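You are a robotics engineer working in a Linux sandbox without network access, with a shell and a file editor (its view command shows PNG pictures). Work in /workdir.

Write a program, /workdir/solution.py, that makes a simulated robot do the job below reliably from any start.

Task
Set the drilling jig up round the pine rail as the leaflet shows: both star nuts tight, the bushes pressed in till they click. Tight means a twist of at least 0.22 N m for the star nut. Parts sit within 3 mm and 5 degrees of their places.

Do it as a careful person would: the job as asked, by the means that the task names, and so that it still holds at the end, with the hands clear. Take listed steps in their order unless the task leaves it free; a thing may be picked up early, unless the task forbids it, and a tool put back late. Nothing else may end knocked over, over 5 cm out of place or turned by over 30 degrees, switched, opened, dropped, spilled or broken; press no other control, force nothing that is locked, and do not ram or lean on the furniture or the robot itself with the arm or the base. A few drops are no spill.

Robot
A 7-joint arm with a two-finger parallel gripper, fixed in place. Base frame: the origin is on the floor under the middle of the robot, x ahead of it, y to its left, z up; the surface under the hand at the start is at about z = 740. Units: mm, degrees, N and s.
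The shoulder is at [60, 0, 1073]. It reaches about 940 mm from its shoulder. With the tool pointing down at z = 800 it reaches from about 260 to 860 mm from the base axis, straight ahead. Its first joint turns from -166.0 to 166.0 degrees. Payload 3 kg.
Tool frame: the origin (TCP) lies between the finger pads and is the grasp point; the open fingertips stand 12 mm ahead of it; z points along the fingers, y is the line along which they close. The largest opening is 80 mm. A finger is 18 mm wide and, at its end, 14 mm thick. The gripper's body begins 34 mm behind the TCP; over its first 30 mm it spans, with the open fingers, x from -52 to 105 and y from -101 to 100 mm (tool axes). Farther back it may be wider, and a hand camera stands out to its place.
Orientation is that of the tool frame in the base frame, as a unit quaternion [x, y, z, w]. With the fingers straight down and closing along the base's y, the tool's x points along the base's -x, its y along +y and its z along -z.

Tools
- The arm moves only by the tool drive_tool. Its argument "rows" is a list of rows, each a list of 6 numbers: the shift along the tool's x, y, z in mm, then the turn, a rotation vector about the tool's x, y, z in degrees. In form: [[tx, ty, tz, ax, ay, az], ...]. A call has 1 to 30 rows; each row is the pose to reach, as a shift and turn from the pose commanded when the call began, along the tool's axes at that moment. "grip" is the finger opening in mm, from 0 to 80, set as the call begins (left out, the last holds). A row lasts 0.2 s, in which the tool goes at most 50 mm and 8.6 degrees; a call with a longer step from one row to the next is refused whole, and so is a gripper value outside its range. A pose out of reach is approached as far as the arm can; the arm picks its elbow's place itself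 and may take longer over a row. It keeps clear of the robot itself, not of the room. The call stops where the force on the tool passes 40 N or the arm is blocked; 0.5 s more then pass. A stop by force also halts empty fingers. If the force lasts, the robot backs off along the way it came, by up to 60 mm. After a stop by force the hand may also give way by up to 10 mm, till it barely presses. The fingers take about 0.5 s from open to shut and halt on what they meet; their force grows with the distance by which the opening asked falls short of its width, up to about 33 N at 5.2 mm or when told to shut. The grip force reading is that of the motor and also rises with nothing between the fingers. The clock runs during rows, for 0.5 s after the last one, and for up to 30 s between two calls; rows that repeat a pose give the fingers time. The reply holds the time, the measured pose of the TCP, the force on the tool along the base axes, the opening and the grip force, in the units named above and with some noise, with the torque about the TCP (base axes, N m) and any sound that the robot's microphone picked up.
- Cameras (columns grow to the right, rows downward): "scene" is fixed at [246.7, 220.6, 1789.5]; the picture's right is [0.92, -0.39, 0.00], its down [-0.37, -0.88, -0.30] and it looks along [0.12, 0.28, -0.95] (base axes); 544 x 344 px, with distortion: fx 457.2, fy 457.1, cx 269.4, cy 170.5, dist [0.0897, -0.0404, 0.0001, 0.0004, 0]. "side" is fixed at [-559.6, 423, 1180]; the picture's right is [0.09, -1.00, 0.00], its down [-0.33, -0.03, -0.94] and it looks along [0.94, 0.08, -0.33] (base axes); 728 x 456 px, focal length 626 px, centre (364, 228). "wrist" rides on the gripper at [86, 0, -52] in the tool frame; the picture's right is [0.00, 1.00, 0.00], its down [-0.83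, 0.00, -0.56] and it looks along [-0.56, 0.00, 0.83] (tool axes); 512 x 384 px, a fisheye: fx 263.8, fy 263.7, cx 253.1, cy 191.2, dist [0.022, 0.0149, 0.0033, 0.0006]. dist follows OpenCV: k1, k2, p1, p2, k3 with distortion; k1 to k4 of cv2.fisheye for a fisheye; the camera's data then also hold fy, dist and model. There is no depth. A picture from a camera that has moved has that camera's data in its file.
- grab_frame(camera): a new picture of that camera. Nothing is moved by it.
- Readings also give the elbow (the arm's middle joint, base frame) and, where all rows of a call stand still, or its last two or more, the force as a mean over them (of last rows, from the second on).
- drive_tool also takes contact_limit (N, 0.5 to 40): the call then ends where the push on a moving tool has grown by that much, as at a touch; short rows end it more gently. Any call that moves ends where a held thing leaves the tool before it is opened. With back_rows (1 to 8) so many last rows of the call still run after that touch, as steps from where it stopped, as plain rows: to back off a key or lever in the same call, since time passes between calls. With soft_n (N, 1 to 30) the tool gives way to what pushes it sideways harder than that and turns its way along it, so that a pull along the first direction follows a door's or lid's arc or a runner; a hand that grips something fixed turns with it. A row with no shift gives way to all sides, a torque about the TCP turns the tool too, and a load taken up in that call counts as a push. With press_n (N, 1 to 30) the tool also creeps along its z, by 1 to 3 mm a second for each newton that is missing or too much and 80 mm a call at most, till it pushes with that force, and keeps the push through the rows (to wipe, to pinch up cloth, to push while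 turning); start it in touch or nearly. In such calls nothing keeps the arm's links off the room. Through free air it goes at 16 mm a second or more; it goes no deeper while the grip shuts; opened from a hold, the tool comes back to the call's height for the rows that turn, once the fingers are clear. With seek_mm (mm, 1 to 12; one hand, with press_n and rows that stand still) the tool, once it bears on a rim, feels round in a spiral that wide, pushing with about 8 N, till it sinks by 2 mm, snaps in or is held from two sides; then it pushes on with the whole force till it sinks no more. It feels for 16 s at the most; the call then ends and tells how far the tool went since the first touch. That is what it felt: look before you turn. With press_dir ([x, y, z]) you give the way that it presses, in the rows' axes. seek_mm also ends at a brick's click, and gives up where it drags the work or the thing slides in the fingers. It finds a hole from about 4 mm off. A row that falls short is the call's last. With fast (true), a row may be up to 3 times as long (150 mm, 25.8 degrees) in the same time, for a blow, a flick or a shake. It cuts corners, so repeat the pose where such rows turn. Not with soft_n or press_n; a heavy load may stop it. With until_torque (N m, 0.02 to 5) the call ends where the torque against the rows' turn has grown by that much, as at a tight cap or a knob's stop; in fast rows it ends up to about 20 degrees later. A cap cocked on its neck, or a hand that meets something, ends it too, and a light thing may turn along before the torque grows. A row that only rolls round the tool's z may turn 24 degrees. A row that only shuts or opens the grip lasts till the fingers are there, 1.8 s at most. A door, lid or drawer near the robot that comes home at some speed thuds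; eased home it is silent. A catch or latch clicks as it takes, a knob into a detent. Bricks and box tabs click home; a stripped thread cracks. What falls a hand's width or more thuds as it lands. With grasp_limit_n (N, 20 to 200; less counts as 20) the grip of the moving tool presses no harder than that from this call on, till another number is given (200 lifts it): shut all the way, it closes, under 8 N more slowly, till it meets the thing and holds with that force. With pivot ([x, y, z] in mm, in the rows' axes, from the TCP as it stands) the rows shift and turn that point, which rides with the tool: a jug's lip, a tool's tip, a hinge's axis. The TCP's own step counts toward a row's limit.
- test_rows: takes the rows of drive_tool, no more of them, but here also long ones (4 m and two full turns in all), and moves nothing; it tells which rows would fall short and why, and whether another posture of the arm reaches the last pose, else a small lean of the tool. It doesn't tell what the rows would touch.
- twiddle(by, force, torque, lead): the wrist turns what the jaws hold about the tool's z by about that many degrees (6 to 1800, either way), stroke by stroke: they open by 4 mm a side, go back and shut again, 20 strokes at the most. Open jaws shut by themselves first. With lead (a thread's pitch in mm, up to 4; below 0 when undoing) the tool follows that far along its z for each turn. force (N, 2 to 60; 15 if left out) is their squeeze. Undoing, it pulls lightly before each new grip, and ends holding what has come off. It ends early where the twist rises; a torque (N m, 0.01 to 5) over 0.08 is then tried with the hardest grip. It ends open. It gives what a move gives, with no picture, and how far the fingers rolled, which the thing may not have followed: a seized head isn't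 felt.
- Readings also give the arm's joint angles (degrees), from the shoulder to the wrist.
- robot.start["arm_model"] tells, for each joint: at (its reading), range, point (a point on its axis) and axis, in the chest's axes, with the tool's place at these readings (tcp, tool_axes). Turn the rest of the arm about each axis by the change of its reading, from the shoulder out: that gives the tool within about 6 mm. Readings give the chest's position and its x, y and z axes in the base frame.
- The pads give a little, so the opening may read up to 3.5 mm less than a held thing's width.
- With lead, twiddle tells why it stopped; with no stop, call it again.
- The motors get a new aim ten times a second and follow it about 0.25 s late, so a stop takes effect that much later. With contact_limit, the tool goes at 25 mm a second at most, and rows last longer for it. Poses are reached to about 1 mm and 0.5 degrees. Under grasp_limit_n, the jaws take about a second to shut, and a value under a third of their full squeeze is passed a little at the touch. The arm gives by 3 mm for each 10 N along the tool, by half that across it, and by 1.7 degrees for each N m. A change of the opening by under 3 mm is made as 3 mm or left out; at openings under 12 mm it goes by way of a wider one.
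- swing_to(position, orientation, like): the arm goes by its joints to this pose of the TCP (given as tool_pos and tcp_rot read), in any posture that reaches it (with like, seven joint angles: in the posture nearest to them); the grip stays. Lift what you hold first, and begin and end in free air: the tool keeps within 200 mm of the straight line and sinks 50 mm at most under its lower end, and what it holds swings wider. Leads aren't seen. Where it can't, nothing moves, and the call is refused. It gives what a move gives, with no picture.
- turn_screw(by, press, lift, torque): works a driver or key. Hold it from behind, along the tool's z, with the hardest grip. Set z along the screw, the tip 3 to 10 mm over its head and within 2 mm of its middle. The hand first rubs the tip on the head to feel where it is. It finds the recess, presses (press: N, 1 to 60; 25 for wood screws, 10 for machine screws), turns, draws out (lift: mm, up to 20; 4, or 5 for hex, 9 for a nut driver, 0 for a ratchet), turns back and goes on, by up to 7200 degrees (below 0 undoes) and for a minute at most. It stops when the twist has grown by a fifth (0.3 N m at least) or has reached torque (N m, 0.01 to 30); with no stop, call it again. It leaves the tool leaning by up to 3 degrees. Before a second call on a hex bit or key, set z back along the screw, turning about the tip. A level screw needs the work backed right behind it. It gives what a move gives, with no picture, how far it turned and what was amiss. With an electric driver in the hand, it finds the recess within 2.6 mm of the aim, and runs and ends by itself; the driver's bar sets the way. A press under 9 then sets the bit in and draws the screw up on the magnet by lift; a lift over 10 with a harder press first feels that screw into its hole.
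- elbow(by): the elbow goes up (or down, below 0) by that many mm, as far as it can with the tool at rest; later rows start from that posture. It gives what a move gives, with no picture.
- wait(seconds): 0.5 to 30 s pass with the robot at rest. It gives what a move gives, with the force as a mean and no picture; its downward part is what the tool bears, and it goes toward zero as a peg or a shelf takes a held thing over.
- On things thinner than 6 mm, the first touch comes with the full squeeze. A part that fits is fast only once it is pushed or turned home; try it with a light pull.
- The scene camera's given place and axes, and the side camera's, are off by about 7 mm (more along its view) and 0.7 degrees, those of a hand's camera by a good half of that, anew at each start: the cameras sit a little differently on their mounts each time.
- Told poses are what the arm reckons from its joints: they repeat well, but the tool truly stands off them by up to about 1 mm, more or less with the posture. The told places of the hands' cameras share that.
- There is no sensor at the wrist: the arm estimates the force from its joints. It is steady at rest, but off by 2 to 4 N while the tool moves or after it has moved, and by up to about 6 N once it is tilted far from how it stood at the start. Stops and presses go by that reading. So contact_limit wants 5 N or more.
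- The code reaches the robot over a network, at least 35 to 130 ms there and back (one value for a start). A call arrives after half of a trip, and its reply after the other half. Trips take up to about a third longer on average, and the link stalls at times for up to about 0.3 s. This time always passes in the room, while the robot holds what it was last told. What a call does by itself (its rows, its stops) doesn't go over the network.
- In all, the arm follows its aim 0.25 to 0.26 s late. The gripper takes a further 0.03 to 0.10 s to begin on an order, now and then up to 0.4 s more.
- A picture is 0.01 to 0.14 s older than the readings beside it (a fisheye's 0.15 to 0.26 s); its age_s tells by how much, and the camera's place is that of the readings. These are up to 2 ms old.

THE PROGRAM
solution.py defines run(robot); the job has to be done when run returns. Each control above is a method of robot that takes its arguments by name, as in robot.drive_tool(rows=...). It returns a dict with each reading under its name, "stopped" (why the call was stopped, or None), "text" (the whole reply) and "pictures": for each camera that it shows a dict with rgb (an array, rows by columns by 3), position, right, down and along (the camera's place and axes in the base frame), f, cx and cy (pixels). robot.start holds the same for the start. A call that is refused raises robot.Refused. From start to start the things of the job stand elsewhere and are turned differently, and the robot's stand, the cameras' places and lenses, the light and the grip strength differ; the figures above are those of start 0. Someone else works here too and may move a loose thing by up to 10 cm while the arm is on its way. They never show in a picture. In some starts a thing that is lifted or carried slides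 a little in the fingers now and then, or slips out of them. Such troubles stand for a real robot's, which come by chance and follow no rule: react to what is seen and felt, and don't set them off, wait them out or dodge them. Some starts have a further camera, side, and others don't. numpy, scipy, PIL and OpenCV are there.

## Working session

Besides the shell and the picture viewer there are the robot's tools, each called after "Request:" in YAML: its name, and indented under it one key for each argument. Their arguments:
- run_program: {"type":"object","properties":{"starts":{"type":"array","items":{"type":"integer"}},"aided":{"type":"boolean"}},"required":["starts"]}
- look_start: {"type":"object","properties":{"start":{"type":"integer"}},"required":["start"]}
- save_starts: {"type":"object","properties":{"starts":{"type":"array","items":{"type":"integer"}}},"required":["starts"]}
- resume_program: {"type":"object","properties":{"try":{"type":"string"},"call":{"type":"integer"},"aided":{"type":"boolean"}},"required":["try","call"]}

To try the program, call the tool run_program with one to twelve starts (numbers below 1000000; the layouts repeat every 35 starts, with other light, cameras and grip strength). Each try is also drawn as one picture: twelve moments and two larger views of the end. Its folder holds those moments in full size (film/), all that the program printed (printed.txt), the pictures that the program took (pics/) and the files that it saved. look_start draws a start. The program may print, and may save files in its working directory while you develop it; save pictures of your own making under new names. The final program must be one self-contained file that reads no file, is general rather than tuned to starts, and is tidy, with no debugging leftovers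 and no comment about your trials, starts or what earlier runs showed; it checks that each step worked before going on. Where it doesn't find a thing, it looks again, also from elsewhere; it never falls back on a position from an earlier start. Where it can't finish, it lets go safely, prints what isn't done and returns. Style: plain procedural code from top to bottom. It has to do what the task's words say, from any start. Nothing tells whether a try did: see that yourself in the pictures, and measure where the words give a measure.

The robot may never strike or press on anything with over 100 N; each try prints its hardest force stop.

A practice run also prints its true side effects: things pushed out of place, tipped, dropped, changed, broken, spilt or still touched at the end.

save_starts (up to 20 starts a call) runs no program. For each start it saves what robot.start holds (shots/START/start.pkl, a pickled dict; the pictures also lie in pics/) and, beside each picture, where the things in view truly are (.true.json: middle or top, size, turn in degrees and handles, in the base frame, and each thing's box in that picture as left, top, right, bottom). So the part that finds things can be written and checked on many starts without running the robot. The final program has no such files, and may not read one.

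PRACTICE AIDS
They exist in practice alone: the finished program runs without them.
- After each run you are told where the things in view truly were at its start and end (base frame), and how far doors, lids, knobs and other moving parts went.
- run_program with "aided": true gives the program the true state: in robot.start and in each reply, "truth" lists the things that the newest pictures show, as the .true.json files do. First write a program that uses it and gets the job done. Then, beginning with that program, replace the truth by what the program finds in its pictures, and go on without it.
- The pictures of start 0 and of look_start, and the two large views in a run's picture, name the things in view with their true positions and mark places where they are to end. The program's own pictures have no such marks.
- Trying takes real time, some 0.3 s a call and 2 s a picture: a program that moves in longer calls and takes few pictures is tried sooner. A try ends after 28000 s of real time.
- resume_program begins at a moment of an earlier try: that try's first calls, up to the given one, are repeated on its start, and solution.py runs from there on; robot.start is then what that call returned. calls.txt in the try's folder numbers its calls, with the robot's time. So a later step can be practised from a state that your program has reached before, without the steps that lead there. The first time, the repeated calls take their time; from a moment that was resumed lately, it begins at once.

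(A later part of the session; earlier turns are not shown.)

```bash
cd /workdir && cat src/a_head.py src/b_geom.py src/c_parts.py src/d_cam.py
```

```text
"""Sets the drilling jig up round the pine rail, in the leaflet's order.

Lengths are in mm. A pose is a 4 x 4 matrix. The jig's frame lies on the table under the middle of the
base, x along the rail, y toward the leaflet, z up. Everything is measured with the hand camera, by
fitting the edges of the parts' shapes to its pictures; the camera's mount is calibrated on the base.
"""
import itertools

import cv2
import numpy as np
from scipy.ndimage import median_filter
from scipy.spatial.transform import Rotation


# ---------------------------------------------------------------- poses and shapes

def pose(place=(0, 0, 0), turn=(0, 0, 0)):
    """Pose from a place and a rotation vector in degrees."""
    out = np.eye(4)
    out[:3, :3] = cv2.Rodrigues(np.radians(np.array(turn, float)))[0]
    out[:3, 3] = place
    return out


def inverse(frame):
    out = np.eye(4)
    out[:3, :3] = frame[:3, :3].T
    out[:3, 3] = -frame[:3, :3].T @ frame[:3, 3]
    return out


def carry(frame, points):
    return np.asarray(points, float) @ frame[:3, :3].T + frame[:3, 3]


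def turn_of(frame):
    return Rotation.from_matrix(frame[:3, :3]).as_rotvec(degrees=True)


def bearing(vector):
    return np.degrees(np.arctan2(vector[1], vector[0]))


def wrap(angle, period=360):
    return (angle + period / 2) % period - period / 2


def unit(vectors):
    return vectors / (np.linalg.norm(vectors, axis=-1, keepdims=True) + 1e-12)


def best_of(scored):
    """The item with the highest score, of pairs of a score and an item."""
    return max(scored, key=lambda pair: pair[0], default=(0, None))[1]


def rod(x, y, radius, low, high):
    """An upright cylinder."""
    return {'at': np.array([x, y], float), 'radius': radius, 'low': low, 'high': high}


def slab(x, y, length, width, low, high):
    """An upright box."""
    return {'at': np.array([x, y], float), 'half': np.array([length, width]) / 2, 'low': low, 'high': high}


def hole(x, y, radius, low, high):
    """An upright bore, of which only the rims count."""
    return dict(rod(x, y, radius, low, high), hole=True)


def rim(piece, step):
    """Points round a piece's outline, about a step apart, and their outward normals."""
    if 'half' in piece:
        corners = np.array([[1, -1], [1, 1], [-1, 1], [-1, -1], [1, -1]]) * piece['half']
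        points, normals = [], []
        for a, b in zip(corners[:-1], corners[1:]):
            count = max(2, int(np.linalg.norm(b - a) / step))
            points.append(a + (b - a) * ((np.arange(count) + 0.5) / count)[:, None])
            normals.append(np.tile(unit(np.array([b[1] - a[1], a[0] - b[0]])), (count, 1)))
        return np.vstack(points) + piece['at'], np.vstack(normals)
    angle = np.linspace(0, 2 * np.pi, max(12, int(7 * piece['radius'] / step)), endpoint=False)
    radius = piece['radius'] + piece.get('lobes', 0) * np.cos(6 * angle)
    points = radius[:, None] * np.c_[np.cos(angle), np.sin(angle)]
    along = np.roll(points, -1, 0) - np.roll(points, 1, 0)
    return points + piece['at'], unit(np.c_[along[:, 1], -along[:, 0]])


def shape_points(shape, step=3):
    """Points on the upper and lower rims of a shape's solid pieces."""
    return np.vstack([np.c_[points, np.full(len(points), z)] for piece in shape if not piece.get('hole')
                      for points in rim(piece, step)[:1] for z in (piece['low'], piece['high'])])


def uprights(piece, eye):
    """The places and outward normals of a piece's upright edges that show from an eye."""
    if 'half' in piece:
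        signs = np.array([[1, -1], [1, 1], [-1, 1], [-1, -1]])
        points = signs * piece['half'] + piece['at']
        facing = signs * (eye[:2] - points) > 0
        keep = facing.sum(1) == 1
        return points[keep], signs[keep] * 0.7071
    if 'lobes' in piece:
        points, normals = rim(piece, 0.5)
        facing = np.sum(normals * (eye[:2] - points), 1) > 0
        keep = (facing != np.roll(facing, 1)) & (np.linalg.norm(points - piece['at'], axis=1) > piece['radius'])
        return points[keep], normals[keep]
    away = eye[:2] - piece['at']
    spread = np.arccos(min(1.0, piece['radius'] / (np.linalg.norm(away) + 1e-9)))
    angle = np.arctan2(away[1], away[0]) + np.array([-spread, spread] if spread > 0.5 else [])
    normals = np.c_[np.cos(angle), np.sin(angle)]
    return piece['at'] + piece['radius'] * normals, normals


def shape_edges(shape, eye, step):
    """Edge points of a shape seen from an eye: places, tangents, outward directions, whether on the outline."""
    found = []
    for piece in shape:
        points, normals = rim(piece, step)
        side = np.sum(normals * (eye[:2] - points), 1) > 0
        count = len(points)
        for z, sign in ((piece['high'], 1), (piece['low'], -1)):
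            face = sign * (eye[2] - z) > 0
            keep = np.full(count, face) if piece.get('hole') else side | face
            outward = np.c_[normals, np.full(count, sign * (0.0 if face else 1.0))]
            block = np.c_[points, np.full(count, z), -normals[:, 1], normals[:, 0], np.zeros(count),
                          outward, (side != face) & (not piece.get('hole'))]
            found.append(block[keep])
        if not piece.get('hole'):
            levels = np.arange(piece['low'] + step / 2, piece['high'], step)
            for point, normal in zip(*uprights(piece, eye)):
                block = np.tile(np.r_[point, 0, 0, 0, 1, normal, 0, 1], (len(levels), 1))
                block[:, 2] = levels
                found.append(block)
    table = np.vstack(found)
    return table[:, :3], table[:, 3:6], table[:, 6:9], table[:, 9] > 0


def entry(shape, frame, eye, points, grow=0.0):
    """How far along each line from the eye to a point it first meets the shape (1 at the point, inf if never)."""
    back = inverse(frame)
    start = carry(back, eye)
    line = carry(back, points) - start
    line[np.abs(line) < 1e-9] = 1e-9
    first = np.full(line.shape[:-1], np.inf)
    for piece in shape:
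        if piece.get('hole'):
            continue
        origin = start[:2] - piece['at']
        a, b = (piece['low'] - grow - start[2]) / line[..., 2], (piece['high'] + grow - start[2]) / line[..., 2]
        near, far = np.minimum(a, b), np.maximum(a, b)
        if 'half' in piece:
            for k in (0, 1):
                half = piece['half'][k] + grow
                a, b = (-half - origin[k]) / line[..., k], (half - origin[k]) / line[..., k]
                near, far = np.maximum(near, np.minimum(a, b)), np.minimum(far, np.maximum(a, b))
        else:
            square = line[..., 0] ** 2 + line[..., 1] ** 2
            middle = -(line[..., :2] @ origin) / square
            room = middle ** 2 - (origin @ origin - (piece['radius'] + grow) ** 2) / square
            root = np.sqrt(np.maximum(room, 0))
            near, far = np.maximum(near, middle - root), np.where(room > 0, np.minimum(far, middle + root), -1)
        first = np.where((near < far) & (far > 0), np.minimum(first, near), first)
    return first


# ---------------------------------------------------------------- the jig and its parts

TABLE_HEIGHT = 740.0
SIDES = (-1, 1)
DECK = 16.0
STUD_X, STUD_TOP = 113.0, 69.5
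PAD_X, STOP_Y, BUSH_X = 62.0, 38.3, 70.0
STOP_PLACES = [(-PAD_X, STOP_Y), (PAD_X, STOP_Y), (0.0, -STOP_Y)]
BASE = ([slab(0, 0, 299.5, 129.5, 0, DECK)]
        + [rod(s * STUD_X, 0, 3.9, DECK, STUD_TOP) for s in SIDES]
        + [rod(s * PAD_X, t * 12, 2.8, DECK, 23.6) for s in SIDES for t in SIDES]
        + [rod(x, y, 3.9, DECK, 33) for x, y in STOP_PLACES])
TABS = [slab(s * 160, 0, 23, 24, 0, 5) for s in SIDES] + [rod(s * 160, 0, 5.5, 5, 9) for s in SIDES]
RACKS = ([slab(255, 23, 110, 42, 0, 14)] + [slab(s * 84, 123, 12, 56, 0, 14) for s in SIDES]
         + [slab(s * 84, 123 + t * 24.5, 12, 7, 14, 20) for s in SIDES for t in SIDES])
# The leaflet is a tent card. Its frame lies in its bottom edge and leans back with its face.
LEAFLET_WIDTH, LEAFLET_LEAN = 420.0, 26.5
LEAFLET_FACE = [slab(0, 0.5, LEAFLET_WIDTH, 1, 0, 297)]
LEAFLET = [slab(0, 77, LEAFLET_WIDTH + 12, 150, 0, 300)]

# Each part stands on z = 0 of its own frame, the way up that it is fitted, with its length along x.
# rests: the turns about x in which it can lie on a level top. hold: the height of the grasp point when it
# is fitted. waist: where it is taken when it lies otherwise. rise: how far it goes down on to its seat.
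PARTS = {
    'pad': dict(shape=[slab(0, 0, 41.8, 25.8, 0, 12)] + [hole(s * 12, 0, 3.4, 0, 12) for s in SIDES],
                colour='red', count=2, rests=(0, 90), hold=17, waist=6, rise=8),
    'stop': dict(shape=[rod(0, 0, 14.6, 0, 27)],
                 colour='black', count=3, rests=(0, 90), hold=21, waist=18, rise=17),
    'sleeve': dict(shape=[rod(0, 0, 11.9, 0, 32), hole(0, 0, 4.6, 0, 32)],
                   colour='grey', count=2, rests=(0, 90), hold=27, waist=19, rise=54),
    'rail': dict(shape=[slab(0, 0, 199.8, 44.8, 0, 20)],
                 colour='wood', count=1, rests=(0, 90), hold=17, waist=10, rise=20),
    'plate': dict(shape=[slab(0, 0, 259.8, 39.8, 0, 10)] + [hole(s * STUD_X, 0, 4.4, 0, 10) for s in SIDES]
                  + [hole(s * BUSH_X, 0, 7.0, 0, 10) for s in SIDES],
                  colour='blue', count=1, rests=(0,), hold=13.5, waist=5, rise=22),
    'nut': dict(shape=[rod(0, 0, 9.5, 0, 15.5), dict(rod(0, 0, 17.5, 15.5, 28), lobes=2.2)],
                colour='yellow', count=2, rests=(0, 62, 90, 180), hold=26, waist=22, rise=5),
    'bush': dict(shape=[rod(0, 0, 6.5, 0, 9.5), rod(0, 0, 11.8, 9.5, 23)],
                 colour='yellow', count=2, rests=(0, 90, 180), hold=23, waist=17.5, rise=9),
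}
ROUND = ('stop', 'sleeve', 'nut', 'bush')
HEADED = ('nut', 'bush')
LONG = ('rail', 'plate')
POINTS = {kind: shape_points(part['shape']) for kind, part in PARTS.items()}
SIZE = {kind: np.ptp(points, axis=0) for kind, points in POINTS.items()}


def middle(kind, frame):
    return carry(frame, (0, 0, SIZE[kind][2] / 2))


def lowest(kind, frame):
    return carry(frame, POINTS[kind])[:, 2].min()


def resting(kind, rest, yaw, place):
    """The pose of a part that lies on a level top, its middle over a place of that top."""
    frame = pose(turn=(0, 0, yaw)) @ pose(turn=(rest, 0, 0))
    frame[:3, 3] = np.subtract(place, np.r_[middle(kind, frame)[:2], lowest(kind, frame)])
    return frame


def nudged(kind, frame, shift, turn):
    """A part's pose, shifted and turned about its middle."""
    centre = middle(kind, frame)
    return pose(centre + shift, turn) @ pose(-centre) @ frame


# ---------------------------------------------------------------- the hand camera

def told_camera(picture):
    out = np.eye(4)
    out[:3, :3] = Rotation.from_matrix(np.c_[picture['right'], picture['down'], picture['along']]).as_matrix()
    out[:3, 3] = picture['position']
    return out


def bend(lens, angle):
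    k, square = lens['dist'], angle * angle
    return angle * (1 + square * (k[0] + square * (k[1] + square * (k[2] + square * k[3]))))


def project(lens, points):
    """Pixels of points given in the camera's frame."""
    aside = np.hypot(points[..., 0], points[..., 1]) + 1e-9
    scale = bend(lens, np.minimum(np.arctan2(aside, points[..., 2]), 1.6)) / aside
    return np.stack([lens['cx'] + lens['f'] * scale * points[..., 0],
                     lens['cy'] + lens['fy'] * scale * points[..., 1]], -1)


def pixel_rays(lens, shape):
    """The unit ray of every pixel, in the camera's frame."""
    x, y = np.meshgrid((np.arange(shape[1]) - lens['cx']) / lens['f'], (np.arange(shape[0]) - lens['cy']) / lens['fy'])
    bent = np.hypot(x, y) + 1e-9
    angles = np.linspace(0, 1.6, 800)
    angle = np.interp(bent, bend(lens, angles), angles)
    return np.stack([x / bent * np.sin(angle), y / bent * np.sin(angle), np.cos(angle)], -1)


def sample(image, pixels, how=cv2.INTER_LINEAR):
    """The image's values at any array of pixels."""
    flat = pixels.reshape(-1, 2).astype(np.float32)
    count = len(flat)
    flat = np.vstack([flat, np.zeros((1000 - count % 1000, 2), np.float32)]).reshape(-1, 1000, 2)
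    values = cv2.remap(image, flat, None, how, borderMode=cv2.BORDER_REPLICATE)
    return values.reshape((-1,) + image.shape[2:])[:count].reshape(pixels.shape[:-1] + image.shape[2:])


def finger_shape(opening):
    """The fingers and the underside of the hand, in the tool's frame, as they hide things."""
    shape = [slab(0, 0, 34, 197, -70, -33)]
    for side in (-1, 1):
        shape += [slab(0, side * (opening / 2 + 7), 19, 15, -12, 12.5),
                  slab(0, side * (opening / 2 + 15), 21, 16, -19, -9),
                  slab(0, side * (opening / 2 + 20), 23, 27, -34, -17)]
    return shape


def camera_of(world, view):
    return view['tool'] @ world['mount']


def in_frame(view, pixels, border):
    rows, columns = view['image'].shape[:2]
    return ((pixels[..., 0] > border) & (pixels[..., 0] < columns - 1 - border) & (pixels[..., 1] > border)
            & (pixels[..., 1] < rows - 1 - border)
            & (np.hypot(pixels[..., 0] - columns / 2, pixels[..., 1] - rows / 2) < 0.585 * columns))


def hand_cover(view):
    return [(finger_shape(view['opening']), view['tool'])]


def seen_edges(world, view, shape, frame, covers, step):
    """The edge points of a shape that show in a view: places in its frame, pixels, outward normals, outline flags."""
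    camera = camera_of(world, view)
    eye = camera[:3, 3]
    local = inverse(camera) @ frame
    points, tangents, outward, outline = shape_edges(shape, carry(inverse(frame), eye), step)
    pixels = project(world['lens'], carry(local, points))
    along = unit(project(world['lens'], carry(local, points + 0.1 * tangents)) - pixels)
    normals = np.c_[along[:, 1], -along[:, 0]]
    out = project(world['lens'], carry(local, points + 0.1 * outward)) - pixels
    normals *= np.where(np.sum(normals * out, 1) < 0, -1, 1)[:, None]
    placed = carry(frame, points)
    keep = in_frame(view, pixels, 5) & (entry(shape, frame, eye, placed, -0.4) > 0.99)
    for cover, cover_frame in covers:
        keep &= entry(cover, cover_frame, eye, placed, 0.6) > 1
    return points[keep], pixels[keep], normals[keep], outline[keep]


def find_edges(image, pixels, normals, reach):
    """Along each normal, the distance in pixels to the likeliest edge, and that edge's contrast."""
    steps = np.arange(-reach - 1, reach + 1.01, 0.5)
    along = np.c_[-normals[:, 1], normals[:, 0]]
    line = pixels[:, None] + steps[None, :, None] * normals[:, None]
    profile = sum(sample(image, line + k * along[:, None], cv2.INTER_CUBIC) for k in (-1, 0, 1)) / 3
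    change = profile[:, 2:] - profile[:, :-2]
    grey = change.mean(2, keepdims=True)
    slope = np.sqrt(3 * grey[..., 0] ** 2 + 4 * np.sum((change - grey) ** 2, 2))
    steps = steps[1:-1]
    peak = (slope[:, 1:-1] >= slope[:, :-2]) & (slope[:, 1:-1] >= slope[:, 2:])
    score = peak * np.sqrt(slope[:, 1:-1]) * np.exp(-0.5 * (steps[1:-1] / (0.8 * reach)) ** 2)
    best, row = score.argmax(1) + 1, np.arange(len(pixels))
    a, b, c = slope[row, best - 1], slope[row, best], slope[row, best + 1]
    return steps[best] + np.clip(0.25 * (a - c) / (a - 2 * b + c - 1e-9), -0.5, 0.5), b * (score.max(1) > 0)


def fit_edges(world, sights, spread, reaches, step=1.5):
    """Finds the numbers that lay shapes' edges on the pictures' edges.

    A sight is a view, a shape, a function from the numbers to the shape's pose, and the shapes that may hide it.
    The numbers start at zero and are expected within their spread. Returns them, and the share of the outline
    that met an edge, with a little more or less for the inner edges.
    """
    spread = np.array(spread, float)
    numbers = np.zeros(len(spread))
    share = 0.0
    for reach in reaches:
        rows = []
        for view, shape, placing, covers in sights:
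            frame = placing(numbers)
            points, pixels, normals, outline = seen_edges(world, view, shape, frame, covers, step)
            if len(points) < 6:
                continue
            offset, contrast = find_edges(view['image'], pixels, normals, reach)
            back = inverse(camera_of(world, view))
            slopes = np.zeros((len(points), len(spread)))
            for k, nudge in enumerate(0.01 * np.eye(len(spread))):
                moved = project(world['lens'], carry(back @ placing(numbers + nudge), points))
                slopes[:, k] = np.sum((moved - pixels) * normals, 1) / 0.01
            trust = np.clip(contrast / view['grain'] / 4 - 0.5, 0, 1) * np.where(outline, 1, 0.6)
            rows.append((slopes, offset, trust, outline, (np.abs(offset) < 1.2) & (contrast > 2.5 * view['grain'])))
        if not rows:
            return numbers, 0.0
        slopes, offset, trust, outline, met = (np.concatenate(column) for column in zip(*rows))
        change = np.zeros(len(spread))
        for width in (0.6 * reach, 0.35 * reach, 0.3 * reach):
            weight = trust / (1 + ((offset - slopes @ change) / width) ** 2) ** 2 / (0.5 * reach) ** 2
            change = np.linalg.solve(np.diag(spread ** -2) + slopes.T @ (slopes * weight[:, None]),
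                                     slopes.T @ (weight * offset) - numbers / spread ** 2)
        numbers = numbers + change
        share = met[outline].sum() / max(outline.sum(), 1) + 0.1 * np.sum(met[~outline] - 0.5) / (np.sum(~outline) + 5)
    return numbers, share


def make_view(world, picture, opening):
    image = picture['rgb'].astype(np.float32)
    rough = np.abs(image[:, 1:] - image[:, :-1]).sum(2)
    return {'image': image, 'opening': opening, 'grain': max(0.8, 0.35 * float(np.median(rough))),
            'tool': world['origin'] @ told_camera(picture) @ inverse(world['told_mount'])}
```

```bash
cd /workdir && cat src/e_move.py src/f_sight.py
```

```text
# ---------------------------------------------------------------- the arm

STRETCHED = 33.0  # the least bend of the elbow that is planned with


def hand_pose(stance):
    """The tool's pose for a stance: x, y, z, the camera's heading, the fingers' lean that way, and their roll."""
    return pose(stance[:3], (0, 0, stance[3])) @ pose(turn=(stance[5], 0, 0)) @ pose(turn=(0, 180 - stance[4], 0))


def stance_of(tool):
    heading, roll = bearing(tool[:3, 1]) - 90, np.degrees(np.arcsin(np.clip(tool[2, 1], -1, 1)))
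    along = (pose(turn=(-roll, 0, 0)) @ pose(turn=(0, 0, -heading)) @ tool)[:3, 2]
    return np.r_[tool[:3, 3], heading, np.degrees(np.arctan2(along[0], -along[2])), roll]


def raised(stance, rise):
    return stance + np.array([0, 0, rise, 0, 0, 0])


def here(world):
    return stance_of(world['tool'])


def azimuth(world, place):
    return bearing(np.asarray(place)[:2] - world['shoulder'][:2])


def radius(world, place):
    return np.linalg.norm(np.asarray(place)[..., :2] - world['shoulder'][:2], axis=-1)


def twist(world, stance):
    """The heading counted from the arm's direction, in the turn that the last joint can make."""
    return wrap(stance[3] - azimuth(world, stance) - 45) + 45


def arm_chain(world, angles):
    """The tool's pose, and the points and axes of the joints, at these joint angles."""
    model, frame, points, axes = world['arm'], world['chest'], [], []
    for point, axis, change in zip(model['point'], model['axis'], np.asarray(angles) - model['at']):
        points.append(carry(frame, point))
        axes.append(frame[:3, :3] @ axis)
        link = pose(turn=np.multiply(axis, change))
        link[:3, 3] = point - link[:3, :3] @ point
        frame = frame @ link
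    tool = pose(model['tcp'])
    tool[:3, :3] = np.transpose(model['tool_axes'])
    return frame @ tool, np.array(points), np.array(axes)


def posture(world, stance):
    """Joint angles that reach a stance with the elbow up and room to spare, or None."""
    goal = hand_pose(stance)
    aside = np.radians(twist(world, stance))
    angles = np.array([azimuth(world, stance), 35, 0, 100, 0, 45 - stance[4] * np.cos(aside), -np.degrees(aside)])
    free = [0, 1, 3, 4, 5, 6]
    for count in range(25):
        tool, points, axes = arm_chain(world, angles)
        miss = np.r_[goal[:3, 3] - tool[:3, 3], 300 * cv2.Rodrigues(goal[:3, :3] @ tool[:3, :3].T)[0].ravel()]
        if np.linalg.norm(miss) < 0.5:
            low, high = np.transpose(world['arm']['range'])
            inside = np.all(angles > low + 5) and np.all(angles < high - 5) and abs(angles[4]) < 110
            return angles if inside else None
        if count > 7 and angles[3] == STRETCHED:
            return None
        slopes = np.c_[np.cross(axes, tool[:3, 3] - points), 300 * axes][free].T
        step = np.degrees(np.linalg.solve(slopes.T @ slopes + 30 * np.eye(6), slopes.T @ miss))
        angles[free] += step * min(1, 20 / np.abs(step).max())
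        angles[3] = max(angles[3], STRETCHED)
    return None


def note(world, reply):
    """Keeps a reply's readings."""
    tool = pose(reply['tool_pos'])
    tool[:3, :3] = Rotation.from_quat(reply['tcp_rot']).as_matrix()
    world.update(reading=reply, tool=world['origin'] @ tool, opening=reply['gripper_width'])
    world['heard'] += ' ' + str(reply.get('heard', ''))
    return reply


def drive(world, poses, **options):
    """One call of the arm through these poses of the tool."""
    back = inverse(world['tool'])
    rows = [[round(float(value), 3) for value in np.r_[(back @ goal)[:3, 3], turn_of(back @ goal)]] for goal in poses]
    return note(world, world['robot'].drive_tool(rows=rows, **options))


def stand(world, rows=2, **options):
    return drive(world, [world['tool']] * rows, **options)


def leg(world, start, end, pace):
    """The stances on a straight line to an end, a row apart."""
    change = end - start
    change[3] = wrap(azimuth(world, end) - azimuth(world, start)) + twist(world, end) - twist(world, start)
    count = int(max(np.linalg.norm(change[:3]) / pace, np.abs(change[3:]).sum() / 7)) + 1
    return [start + change * (k + 1) / count for k in range(count)]


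def glide(world, stances, pace=35, **options):
    """Moves through stances on straight lines, easing into each. Tells whether the tool got there."""
    path = [here(world)]
    for stance in stances:
        path += leg(world, path[-1], stance, pace)
        path.insert(-1, 0.7 * path[-1] + 0.3 * path[-2])
    path = path[1:] + path[-1:]
    for first in range(0, len(path), 30):
        poses = [hand_pose(stance) for stance in path[first:first + 30]]
        if drive(world, poses, **options)['stopped'] or gap(world, poses[-1]) > 20:
            return False
    return gap(world, poses[-1]) < 4


def gap(world, goal):
    """How far the tool stands from a pose, a degree counting as a millimetre."""
    miss = inverse(world['tool']) @ goal
    return max(np.linalg.norm(miss[:3, 3]), np.linalg.norm(turn_of(miss)))


def tidy_elbow(world, most=15):
    """Brings the elbow back over the line from shoulder to wrist, where it has wandered off to a side."""
    wrist = arm_chain(world, world['reading']['joint angles'])[1][5] - world['shoulder']
    elbow = carry(world['origin'], world['reading']['elbow']) - world['shoulder']
    side = unit(np.cross(wrist, [0, 0, 1]))
    if abs(np.degrees(np.arctan2(elbow @ side, elbow @ unit(np.cross(side, wrist))))) > most:
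        note(world, world['robot'].elbow(by=150))


def look(world):
    """A settled picture of the hand camera."""
    picture = world['robot'].grab_frame(camera='wrist')['pictures']['wrist']
    return make_view(world, picture, world['opening'])


def rebase(world, frame, views=()):
    """Makes a pose the frame that everything is reckoned in from now on."""
    for keeper, key in [(world, 'origin'), (world, 'chest'), (world, 'tool')] + [(view, 'tool') for view in views]:
        keeper[key] = inverse(frame) @ keeper[key]
    world['shoulder'] = carry(world['chest'], world['arm']['point'][1])


def begin(robot):
    """What the program knows of the robot and the room, filled in as it goes."""
    start = robot.start
    picture = start['pictures']['wrist']
    world = {'robot': robot, 'arm': {key: np.array(value, float) for key, value in start['arm_model'].items()},
             'origin': np.eye(4), 'chest': pose(start['chest position']), 'heard': '',
             'lens': {key: picture[key] for key in ('f', 'fy', 'cx', 'cy', 'dist')},
             'fixed': [], 'fitted': [], 'loose': [], 'held': None, 'dropped': set(), 'recent': [], 'felt': []}
    world['chest'][:3, :3] = np.transpose(start['chest axes'])
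    world['rays'] = pixel_rays(world['lens'], picture['rgb'].shape)
    note(world, start)
    world['mount'] = world['told_mount'] = inverse(world['tool']) @ told_camera(picture)
    rebase(world, pose((0, 0, TABLE_HEIGHT)))
    return world


# ---------------------------------------------------------------- seeing what lies on the table

CORNER, EXTENT, CELL = np.array([-700, -480]), np.array([1400, 1000]), 4
GROUND = np.dstack(np.meshgrid(*[np.arange(c, c + e, CELL, dtype=float) for c, e in zip(CORNER, EXTENT)]))
COOL = np.array([-0.45, -0.44, 0.89])  # weighs the logarithms of red, green and blue into a bluish tint


def disc(reach):
    return cv2.getStructuringElement(cv2.MORPH_ELLIPSE, (2 * reach + 1, 2 * reach + 1))


def read_map(chart, points, cell=1):
    """A map's values under these points."""
    index = np.clip((points[..., :2] - CORNER) / cell + 0.5, 0, np.array(chart.shape[::-1]) - 1).astype(int)
    return chart[index[..., 1], index[..., 0]]


def clearances(heights, points):
    """How far these points stand over a map of heights."""
    return points[..., 2] - read_map(heights, points)


def solids(world, but=None):
    """The shape, pose and colour of all that is known to stand on the table."""
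    parts = [thing for thing in world['fitted'] + world['loose'] if thing is not but]
    return world['fixed'] + [(PARTS[t['kind']]['shape'], t['pose'], PARTS[t['kind']]['colour']) for t in parts]


def relief(known):
    """A map, at a millimetre a cell, of how high these solids stand."""
    heights = np.zeros(EXTENT[::-1], np.float32)
    for shape, frame, _ in known:
        for piece in shape:
            if piece.get('hole'):
                continue
            piece = dict(piece, radius=piece['radius'] + piece['lobes']) if 'lobes' in piece else piece
            points = carry(frame, shape_points([piece]))[:, :2] - CORNER
            low, high = np.clip([points.min(0) - 3, points.max(0) + 4], 0, EXTENT).astype(int)
            x, y = np.meshgrid(np.arange(low[0], high[0]), np.arange(low[1], high[1]))
            eye = np.r_[(low + high) / 2 + CORNER, 1e6]
            tops = 1e6 * (1 - entry([piece], frame, eye, np.dstack([x + CORNER[0], y + CORNER[1], 0 * x])))
            heights[y, x] = np.maximum(heights[y, x], tops)
    return heights


def log_colours(view):
    return np.log(cv2.GaussianBlur(view['image'], (0, 0), 0.9) + 4)


def clear_pixels(world, view):
    """The pixels of a view that lie in the lens's circle and past the fingers."""
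    if 'clear' not in view:
        rows, columns = view['image'].shape[:2]
        hidden = entry(finger_shape(view['opening']), np.eye(4), world['mount'][:3, 3],
                       carry(world['mount'], world['rays']), 1.0) < np.inf
        view['clear'] = in_frame(view, np.dstack(np.meshgrid(np.arange(columns), np.arange(rows))), 0) & ~hidden
    return view['clear']


def colour_masks(world, view):
    """Sorts a view's pixels by how their colour differs from the table's."""
    if 'masks' not in view:
        change = log_colours(view) - world['table']
        red, blue, light = change[..., 0] - change[..., 1], change[..., 2] - change[..., 1], change.max(2)
        cool, warm, dark = change @ COOL, 0.55 * red - 0.83 * blue, light < -0.9
        masks = {'red': (red > 0.5) & (light > -1.2),
                 'yellow': (blue < -0.36) & (blue < -1.5 * red) & (light > -1.3),
                 'blue': (cool > 0.45) & (light > -1.2),
                 'black': dark & (red < 0.5) & (cool < 0.45) | (light < -1.3),
                 'wood': (warm > 0.065) & (blue > -0.36) & (red < 0.3) & ~dark,
                 'grey': (cool > 0.055) & (cool < 0.45) & ~dark,
                 'steel': (cool > 0.095) & (cool < 0.4) & ~dark,
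                 'table': (cool < 0.045) & (warm < 0.06) & (np.abs(red) < 0.07) & (light > -0.6)}
        clear = clear_pixels(world, view)
        view['masks'] = {name: cv2.morphologyEx((mask & clear).astype(np.uint8), cv2.MORPH_OPEN, disc(1))
                         for name, mask in masks.items()}
    return view['masks']


def from_above(world, view, image, height=0.0):
    """An image of a view, laid out on a level at this height, and which cells of that level the view shows."""
    points = np.dstack([GROUND, np.full(GROUND.shape[:2], height)])
    pixels = project(world['lens'], carry(inverse(camera_of(world, view)), points))
    clear = sample(clear_pixels(world, view).astype(np.uint8), pixels, cv2.INTER_NEAREST) > 0
    return sample(image, pixels, cv2.INTER_NEAREST), clear & in_frame(view, pixels, 1)


def best_rectangle(evidence, length, width, yaws):
    """Where on a map a rectangle is best filled and its surround emptiest: a score up to 1, and the pose."""
    steps = np.arange(-70, 71) * CELL
    best = (-1.0, np.eye(4))
    for yaw in yaws:
        local = np.dstack(np.meshgrid(steps, steps)) @ pose(turn=(0, 0, yaw))[:2, :2]
        beyond = (np.abs(local) - (length / 2, width / 2)).max(2)
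        inside, around = beyond < 0, (beyond >= 0) & (beyond < 24)
        kernel = inside / inside.sum() - around / around.sum()
        scores = cv2.filter2D(evidence.astype(np.float32), -1, kernel / 2, borderType=cv2.BORDER_CONSTANT)
        if scores.max() > best[0]:
            best = (scores.max(), pose((*GROUND.reshape(-1, 2)[scores.argmax()], 0), (0, 0, yaw)))
    return best


def covers_of(view, known):
    return hand_cover(view) + [(shape, frame) for shape, frame, _ in known]


def box_round(world, view, kind, frame, margin):
    """The corners of the box that a part fills in a view, with a margin in pixels."""
    pixels = project(world['lens'], carry(inverse(camera_of(world, view)) @ frame, POINTS[kind]))
    return np.array([pixels.min(0) - margin, pixels.max(0) + margin])


def patch_of(world, view, box, known, alike=()):
    """Pixels on a grid over a box, a point on the ray of each, and how far along that ray a thing can show.

    Nothing can be made out in front of solids whose colour is alike.
    """
    rows, columns = view['image'].shape[:2]
    step = 1 + int(np.sqrt(np.prod(box[1] - box[0])) / 55)
    low, high = np.maximum(box[0], 0).astype(int), np.minimum(box[1], (columns, rows)).astype(int)
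    pixels = np.s_[low[1]:max(high[1], low[1]):step, low[0]:max(high[0], low[0]):step]
    camera = camera_of(world, view)
    points = carry(camera, world['rays'][pixels])
    sight = np.where(clear_pixels(world, view)[pixels], 1e4, 0)
    for shape, frame, tint in known:
        depth = entry(shape, frame, camera[:3, 3], points, 1.5 if tint in alike else 0)
        sight = np.where(depth < np.inf, 0, sight) if tint in alike else np.minimum(sight, depth + 3)
    return pixels, points, sight


def blends(colour):
    """The colours that a part of this colour is lost against."""
    return (colour, 'print', 'deck') if colour == 'grey' else (colour, 'print')


def on_level(eye, points, height):
    """Where the lines from an eye through points meet a level."""
    return eye + (points - eye) * (height - eye[2]) / np.minimum(points[..., 2:] - eye[2], -1e-3)


def blobs(world, view, mask, alike):
    """The patches of a mask that lie over the table and that no fixed solid of a colour alike explains."""
    camera = camera_of(world, view)
    where = np.nonzero(mask)
    points = carry(camera, world['rays'][where])
    keep = read_map(world['top'], on_level(camera[:3, 3], points, DECK), CELL) > 0
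    for shape, frame, tint in solids(dict(world, loose=[])):
        if tint in alike:
            keep[keep] = entry(shape, frame, camera[:3, 3], points[keep], 1.5) == np.inf
    mask = np.zeros_like(mask)
    mask[where] = keep
    mask = cv2.morphologyEx(mask, cv2.MORPH_OPEN, disc(1))
    return [cv2.drawContours(np.zeros_like(mask), [outline], 0, 1, cv2.FILLED)
            for outline in cv2.findContours(mask, cv2.RETR_EXTERNAL, cv2.CHAIN_APPROX_SIMPLE)[0]
            if cv2.contourArea(outline) > 40]


def deck_marks(world, view):
    """A mask of what stands out from the plain deck by its edges alone."""
    camera = camera_of(world, view)
    light = log_colours(view).mean(2)
    marks = (np.hypot(*np.gradient(light)) > 0.016).astype(np.uint8)
    known = solids(dict(world, loose=[]))
    for shape, frame, _ in known:
        for pixel in seen_edges(world, view, shape, frame, covers_of(view, known), 1.0)[1]:
            cv2.circle(marks, tuple(int(value) for value in pixel + 0.5), 4, 0, cv2.FILLED)
    over = entry([slab(0, 0, 300, 130, 0, DECK + 20)], np.eye(4), camera[:3, 3], carry(camera, world['rays'])) < np.inf
    grey = colour_masks(world, view)['grey']
    return cv2.morphologyEx(marks & over & grey, cv2.MORPH_CLOSE, disc(int(3000 / camera[2, 3]))) & grey


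def overlap(kind, frame, eye, points, sight, blob):
    """How well a part's silhouette and a blob agree, and the silhouette."""
    shown = entry(PARTS[kind]['shape'], frame, eye, points) < sight
    return (shown & blob).sum() / max((shown | blob).sum(), 1), shown


def guesses(kind, eye, points, sight, blob, heights):
    """The ways in which a part could lie and make this blob, each with its overlap."""
    for level in np.unique(np.rint(read_map(heights, on_level(eye, points[blob], 30)).tolist() + [0])):
        if level > 60:
            break
        for rest in PARTS[kind]['rests']:
            half = middle(kind, resting(kind, rest, 0, (0, 0, 0)))[2]
            spots = on_level(eye, points, level + half)[..., :2]
            centre = spots[blob].mean(0)
            spread, axes = np.linalg.eigh(np.cov(spots[blob].T))
            if not 0.35 < 3.5 * np.sqrt(spread[1]) / SIZE[kind].max() < 2.5:
                continue
            if kind in ROUND and rest % 180 == 0:
                yaws = (0, 20, 40) if kind == 'nut' else (0,)
            else:
                yaws = bearing(axes[:, 1]) + np.arange(0, 360 if kind in HEADED else 180, 22.5)
            for yaw in yaws[:1] if kind in LONG else yaws:
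                place = centre.copy()
                for _ in range(3):
                    frame = resting(kind, rest, yaw, (*place, level))
                    score, shown = overlap(kind, frame, eye, points, sight, blob)
                    if score < 0.2:
                        break
                    place += centre - spots[shown].mean(0)
                under = read_map(heights, carry(frame, POINTS[kind] * (0.8, 0.8, 1)))
                if np.any(np.abs(under - level) < 1.5) and np.mean(under > level + 1.5) < 0.25:
                    yield score, kind, frame


def tumbled_guesses(kind, eye, points, sight, blob):
    """The ways in which a part could lean on something and make this blob, each with its overlap."""
    rays = unit(points - eye)
    aim = unit(rays[blob].mean(0))
    along = bearing(np.linalg.eigh(np.cov(on_level(eye, points[blob], 30)[:, :2].T))[1][:, 1])
    if kind in ROUND:
        turns = range(0, 360, 24), [0], range(15, 180 if kind in HEADED else 91, 15)
    elif kind in LONG:
        turns = along + np.array([-6, 0, 6]), range(-24, 25, 8), range(-75, 91, 15)
    else:
        turns = along + np.arange(0, 180, 30), range(-80, 81, 20), range(-60, 91, 30)
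    for yaw, pitch, roll in itertools.product(*turns):
        frame = pose(turn=(0, 0, yaw)) @ pose(turn=(0, pitch, 0)) @ pose(turn=(roll, 0, 0))
        line = on_level(eye, eye + aim, 45) - eye
        for _ in range(4):
            frame[:3, 3] += eye + line - middle(kind, frame)
            score, shown = overlap(kind, frame, eye, points, sight, blob)
            if score < 0.15:
                break
            reach = np.linalg.norm(line) * np.sqrt(shown.sum() / blob.sum())
            line = reach * unit(unit(line) + aim - unit(rays[shown].mean(0)))
        if -5 < lowest(kind, frame) < STUD_TOP:
            yield score, kind, frame


def part_in_sight(world, view, kind, frame, known, alike=()):
    """The share of a part that lies in a view, is not hidden and does not blend with what is behind it."""
    camera = camera_of(world, view)
    points = carry(frame, POINTS[kind])
    shown = in_frame(view, project(world['lens'], carry(inverse(camera), points)), 3)
    shown &= entry(*hand_cover(view)[0], camera[:3, 3], points, 1.5) > 1
    for shape, cover_frame, tint in known:
        depth = entry(shape, cover_frame, camera[:3, 3], points, -1.0)
        shown &= depth > (1e3 if tint in alike and tint != 'print' else 0.99)
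    return shown.mean()


def refine(world, views, kind, frame, known, free):
    """Lays a guess on the edges of views, keeping it level unless it is free. Returns the pose and the share met."""
    spread = [4, 4, 4, 10, 10, 12] if free else [4, 4, 12]
    step = 0.8 + np.linalg.norm(middle(kind, frame) - camera_of(world, views[-1])[:3, 3]) / 250

    def placing(numbers):
        return nudged(kind, frame, *(np.split(numbers, 2) if free else (np.r_[numbers[:2], 0], (0, 0, numbers[2]))))
    sights = [(view, PARTS[kind]['shape'], placing, covers_of(view, known)) for view in views]
    numbers, share = fit_edges(world, sights, spread, [8, 5, 5, 3, 2, 2] if free else [5, 3, 2, 2], step)
    return placing(numbers), share


def explain(world, view, mask, kinds, known, heights, alike):
    """The part that best explains a blob, with its pose, a score up to 1, its distance and its share in sight."""
    eye = camera_of(world, view)[:3, 3]
    left, top, wide, high = cv2.boundingRect(mask)
    box = np.array([[left, top], [left + wide, top + high]]) + np.outer(SIDES, [4 + 0.4 * max(wide, high)] * 2)
    pixels, points, sight = patch_of(world, view, box, known, alike)
    blob = mask[pixels] > 0
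    if blob.sum() < 12:
        return None
    lying = [option for kind in kinds for option in guesses(kind, eye, points, sight, blob, heights)]
    earlier = [(overlap(thing['kind'], thing['pose'], eye, points, sight, blob)[0] + 0.03, thing['kind'], thing['pose'])
               for thing in world['loose'] if thing['kind'] in kinds]
    lying = sorted(lying + earlier, key=lambda option: -option[0])
    slid = [(score, kind, frame @ pose((along, 0, 0))) for score, kind, frame in lying[:1] if kind in LONG
            for along in (-12, -8, -4, 4, 8, 12)]
    options = [option + (False,) for option in lying[:4] + [o for o in lying if o[2][2, 2] > 0.95][:1] + slid
               if option[0] > max(0.45, lying[0][0] - 0.2)]
    for kind in world['dropped'] & set(kinds):
        if read_map(heights, on_level(eye, points, 15)).any():
            leaning = sorted(tumbled_guesses(kind, eye, points, sight, blob), key=lambda option: -option[0])
            options += [option + (True,) for option in leaning[:10] + earlier + lying[:2] if option[0] > 0.45]
    things = []
    for _, kind, frame, free in options:
        frame, share = refine(world, world['recent'] if kind in world['dropped'] else [view], kind, frame, known, free)
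        score = 0.55 * overlap(kind, frame, eye, points, sight, blob)[0] + 0.45 * share + 0.02 * (frame[2, 2] > 0.95)
        if free:
            score -= 0.03 + max(0, np.mean(clearances(heights, carry(frame, POINTS[kind])) < -3) - 0.05)
        if kind == 'sleeve' and frame[2, 2] < 0.95:
            score -= max(0, 0.4 - (colour_share(world, view, kind, frame, known, 'steel') or 0))
        things.append({'kind': kind, 'pose': frame, 'score': score,
                       'distance': np.linalg.norm(middle(kind, frame) - eye),
                       'shown': part_in_sight(world, view, kind, frame, known, alike)})
    return max(things, key=lambda thing: thing['score'], default=None)


def missing(world, kind):
    return PARTS[kind]['count'] - sum(thing['kind'] == kind for thing in world['fitted'])


def place_of(thing):
    return middle(thing['kind'], thing['pose'])


def by_jig(thing, margin):
    """Whether a part lies over the base, or within a margin of it."""
    return np.all(np.abs(carry(thing['pose'], POINTS[thing['kind']])[:, :2]) < BASE[0]['half'] + margin, axis=1).any()


def same_part(one, other):
    length, width, _ = SIZE[one['kind']]
    return (PARTS[one['kind']]['colour'] == PARTS[other['kind']]['colour']
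            and np.linalg.norm(place_of(one) - place_of(other)) < 0.7 * width + 0.2 * length)


def spot(world, view):
    """The loose parts that a view shows."""
    wanted = [kind for kind in PARTS if missing(world, kind)]
    found = []
    for colour in sorted({PARTS[kind]['colour'] for kind in wanted}):
        kinds = [kind for kind in wanted if PARTS[kind]['colour'] == colour]
        sure = [thing for thing in world['loose'] if thing['kind'] not in kinds and thing['score'] > 0.85]
        known = solids(dict(world, loose=sure))
        heights = relief(known)
        masks = [(colour_masks(world, view)[name], blends(colour))
                 for name in (('grey', 'steel') if colour == 'grey' else (colour,))]
        if colour == 'grey' and 'sleeve' in world['dropped']:
            masks.append((deck_marks(world, view), ('grey', 'print')))
        found += [explain(world, view, blob, kinds, known, heights, alike)
                  for mask, alike in masks for blob in blobs(world, view, mask, alike)]
    found = [thing for thing in found if thing and thing['score'] > 0.62 and thing['shown'] > 0.5
             and read_map(world['ours'], place_of(thing), CELL)]
    return [thing for thing in found if thing is max((t for t in found if same_part(t, thing)), key=merit)]


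def merit(thing):
    """How far a sighting can be trusted."""
    return thing['score'] + 0.2 * thing['shown'] - thing['distance'] / 2000


def colour_share(world, view, kind, frame, known, colour=None):
    """How much of a part at this pose shows the part's colour, or None where little of it is in sight."""
    camera = camera_of(world, view)
    if part_in_sight(world, view, kind, frame, known) < 0.5:
        return None
    pixels, points, sight = patch_of(world, view, box_round(world, view, kind, frame, 1), known)
    depth = entry(PARTS[kind]['shape'], frame, camera[:3, 3], points)
    if np.sum(depth < sight) < max(20, 0.5 * np.sum(depth < np.inf)):
        return None
    return colour_masks(world, view)[colour or PARTS[kind]['colour']][pixels][depth < sight].mean()


def forget(world, thing):
    world['loose'] = [other for other in world['loose'] if other is not thing]


def candidates(world, kind):
    return sorted((thing for thing in world['loose'] if thing['kind'] == kind), key=merit, reverse=True)


def take_in(world, view):
    """Brings the list of loose parts up to date with a view. Returns the parts that the view shows."""
    world['recent'] = world['recent'][-2:] + [view]
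    for thing in world['loose']:
        share = colour_share(world, view, thing['kind'], thing['pose'], solids(world, thing))
        if share is not None and share < (0.1 if thing['kind'] == 'sleeve' else 0.3):
            forget(world, thing)
    seen = []
    for new in spot(world, view):
        same = [thing for thing in world['loose'] if same_part(thing, new)]
        lead = 0.3 if new['distance'] < 220 else 0.03
        best = max(same + [new], key=lambda thing: merit(thing) + lead * (thing is new))
        for thing in same:
            forget(world, thing)
        world['loose'].append(best)
        seen.append(best)
    for kind in PARTS:
        for thing in candidates(world, kind)[missing(world, kind):]:
            if thing['score'] < 0.85 or not missing(world, kind):
                forget(world, thing)
    return seen
```

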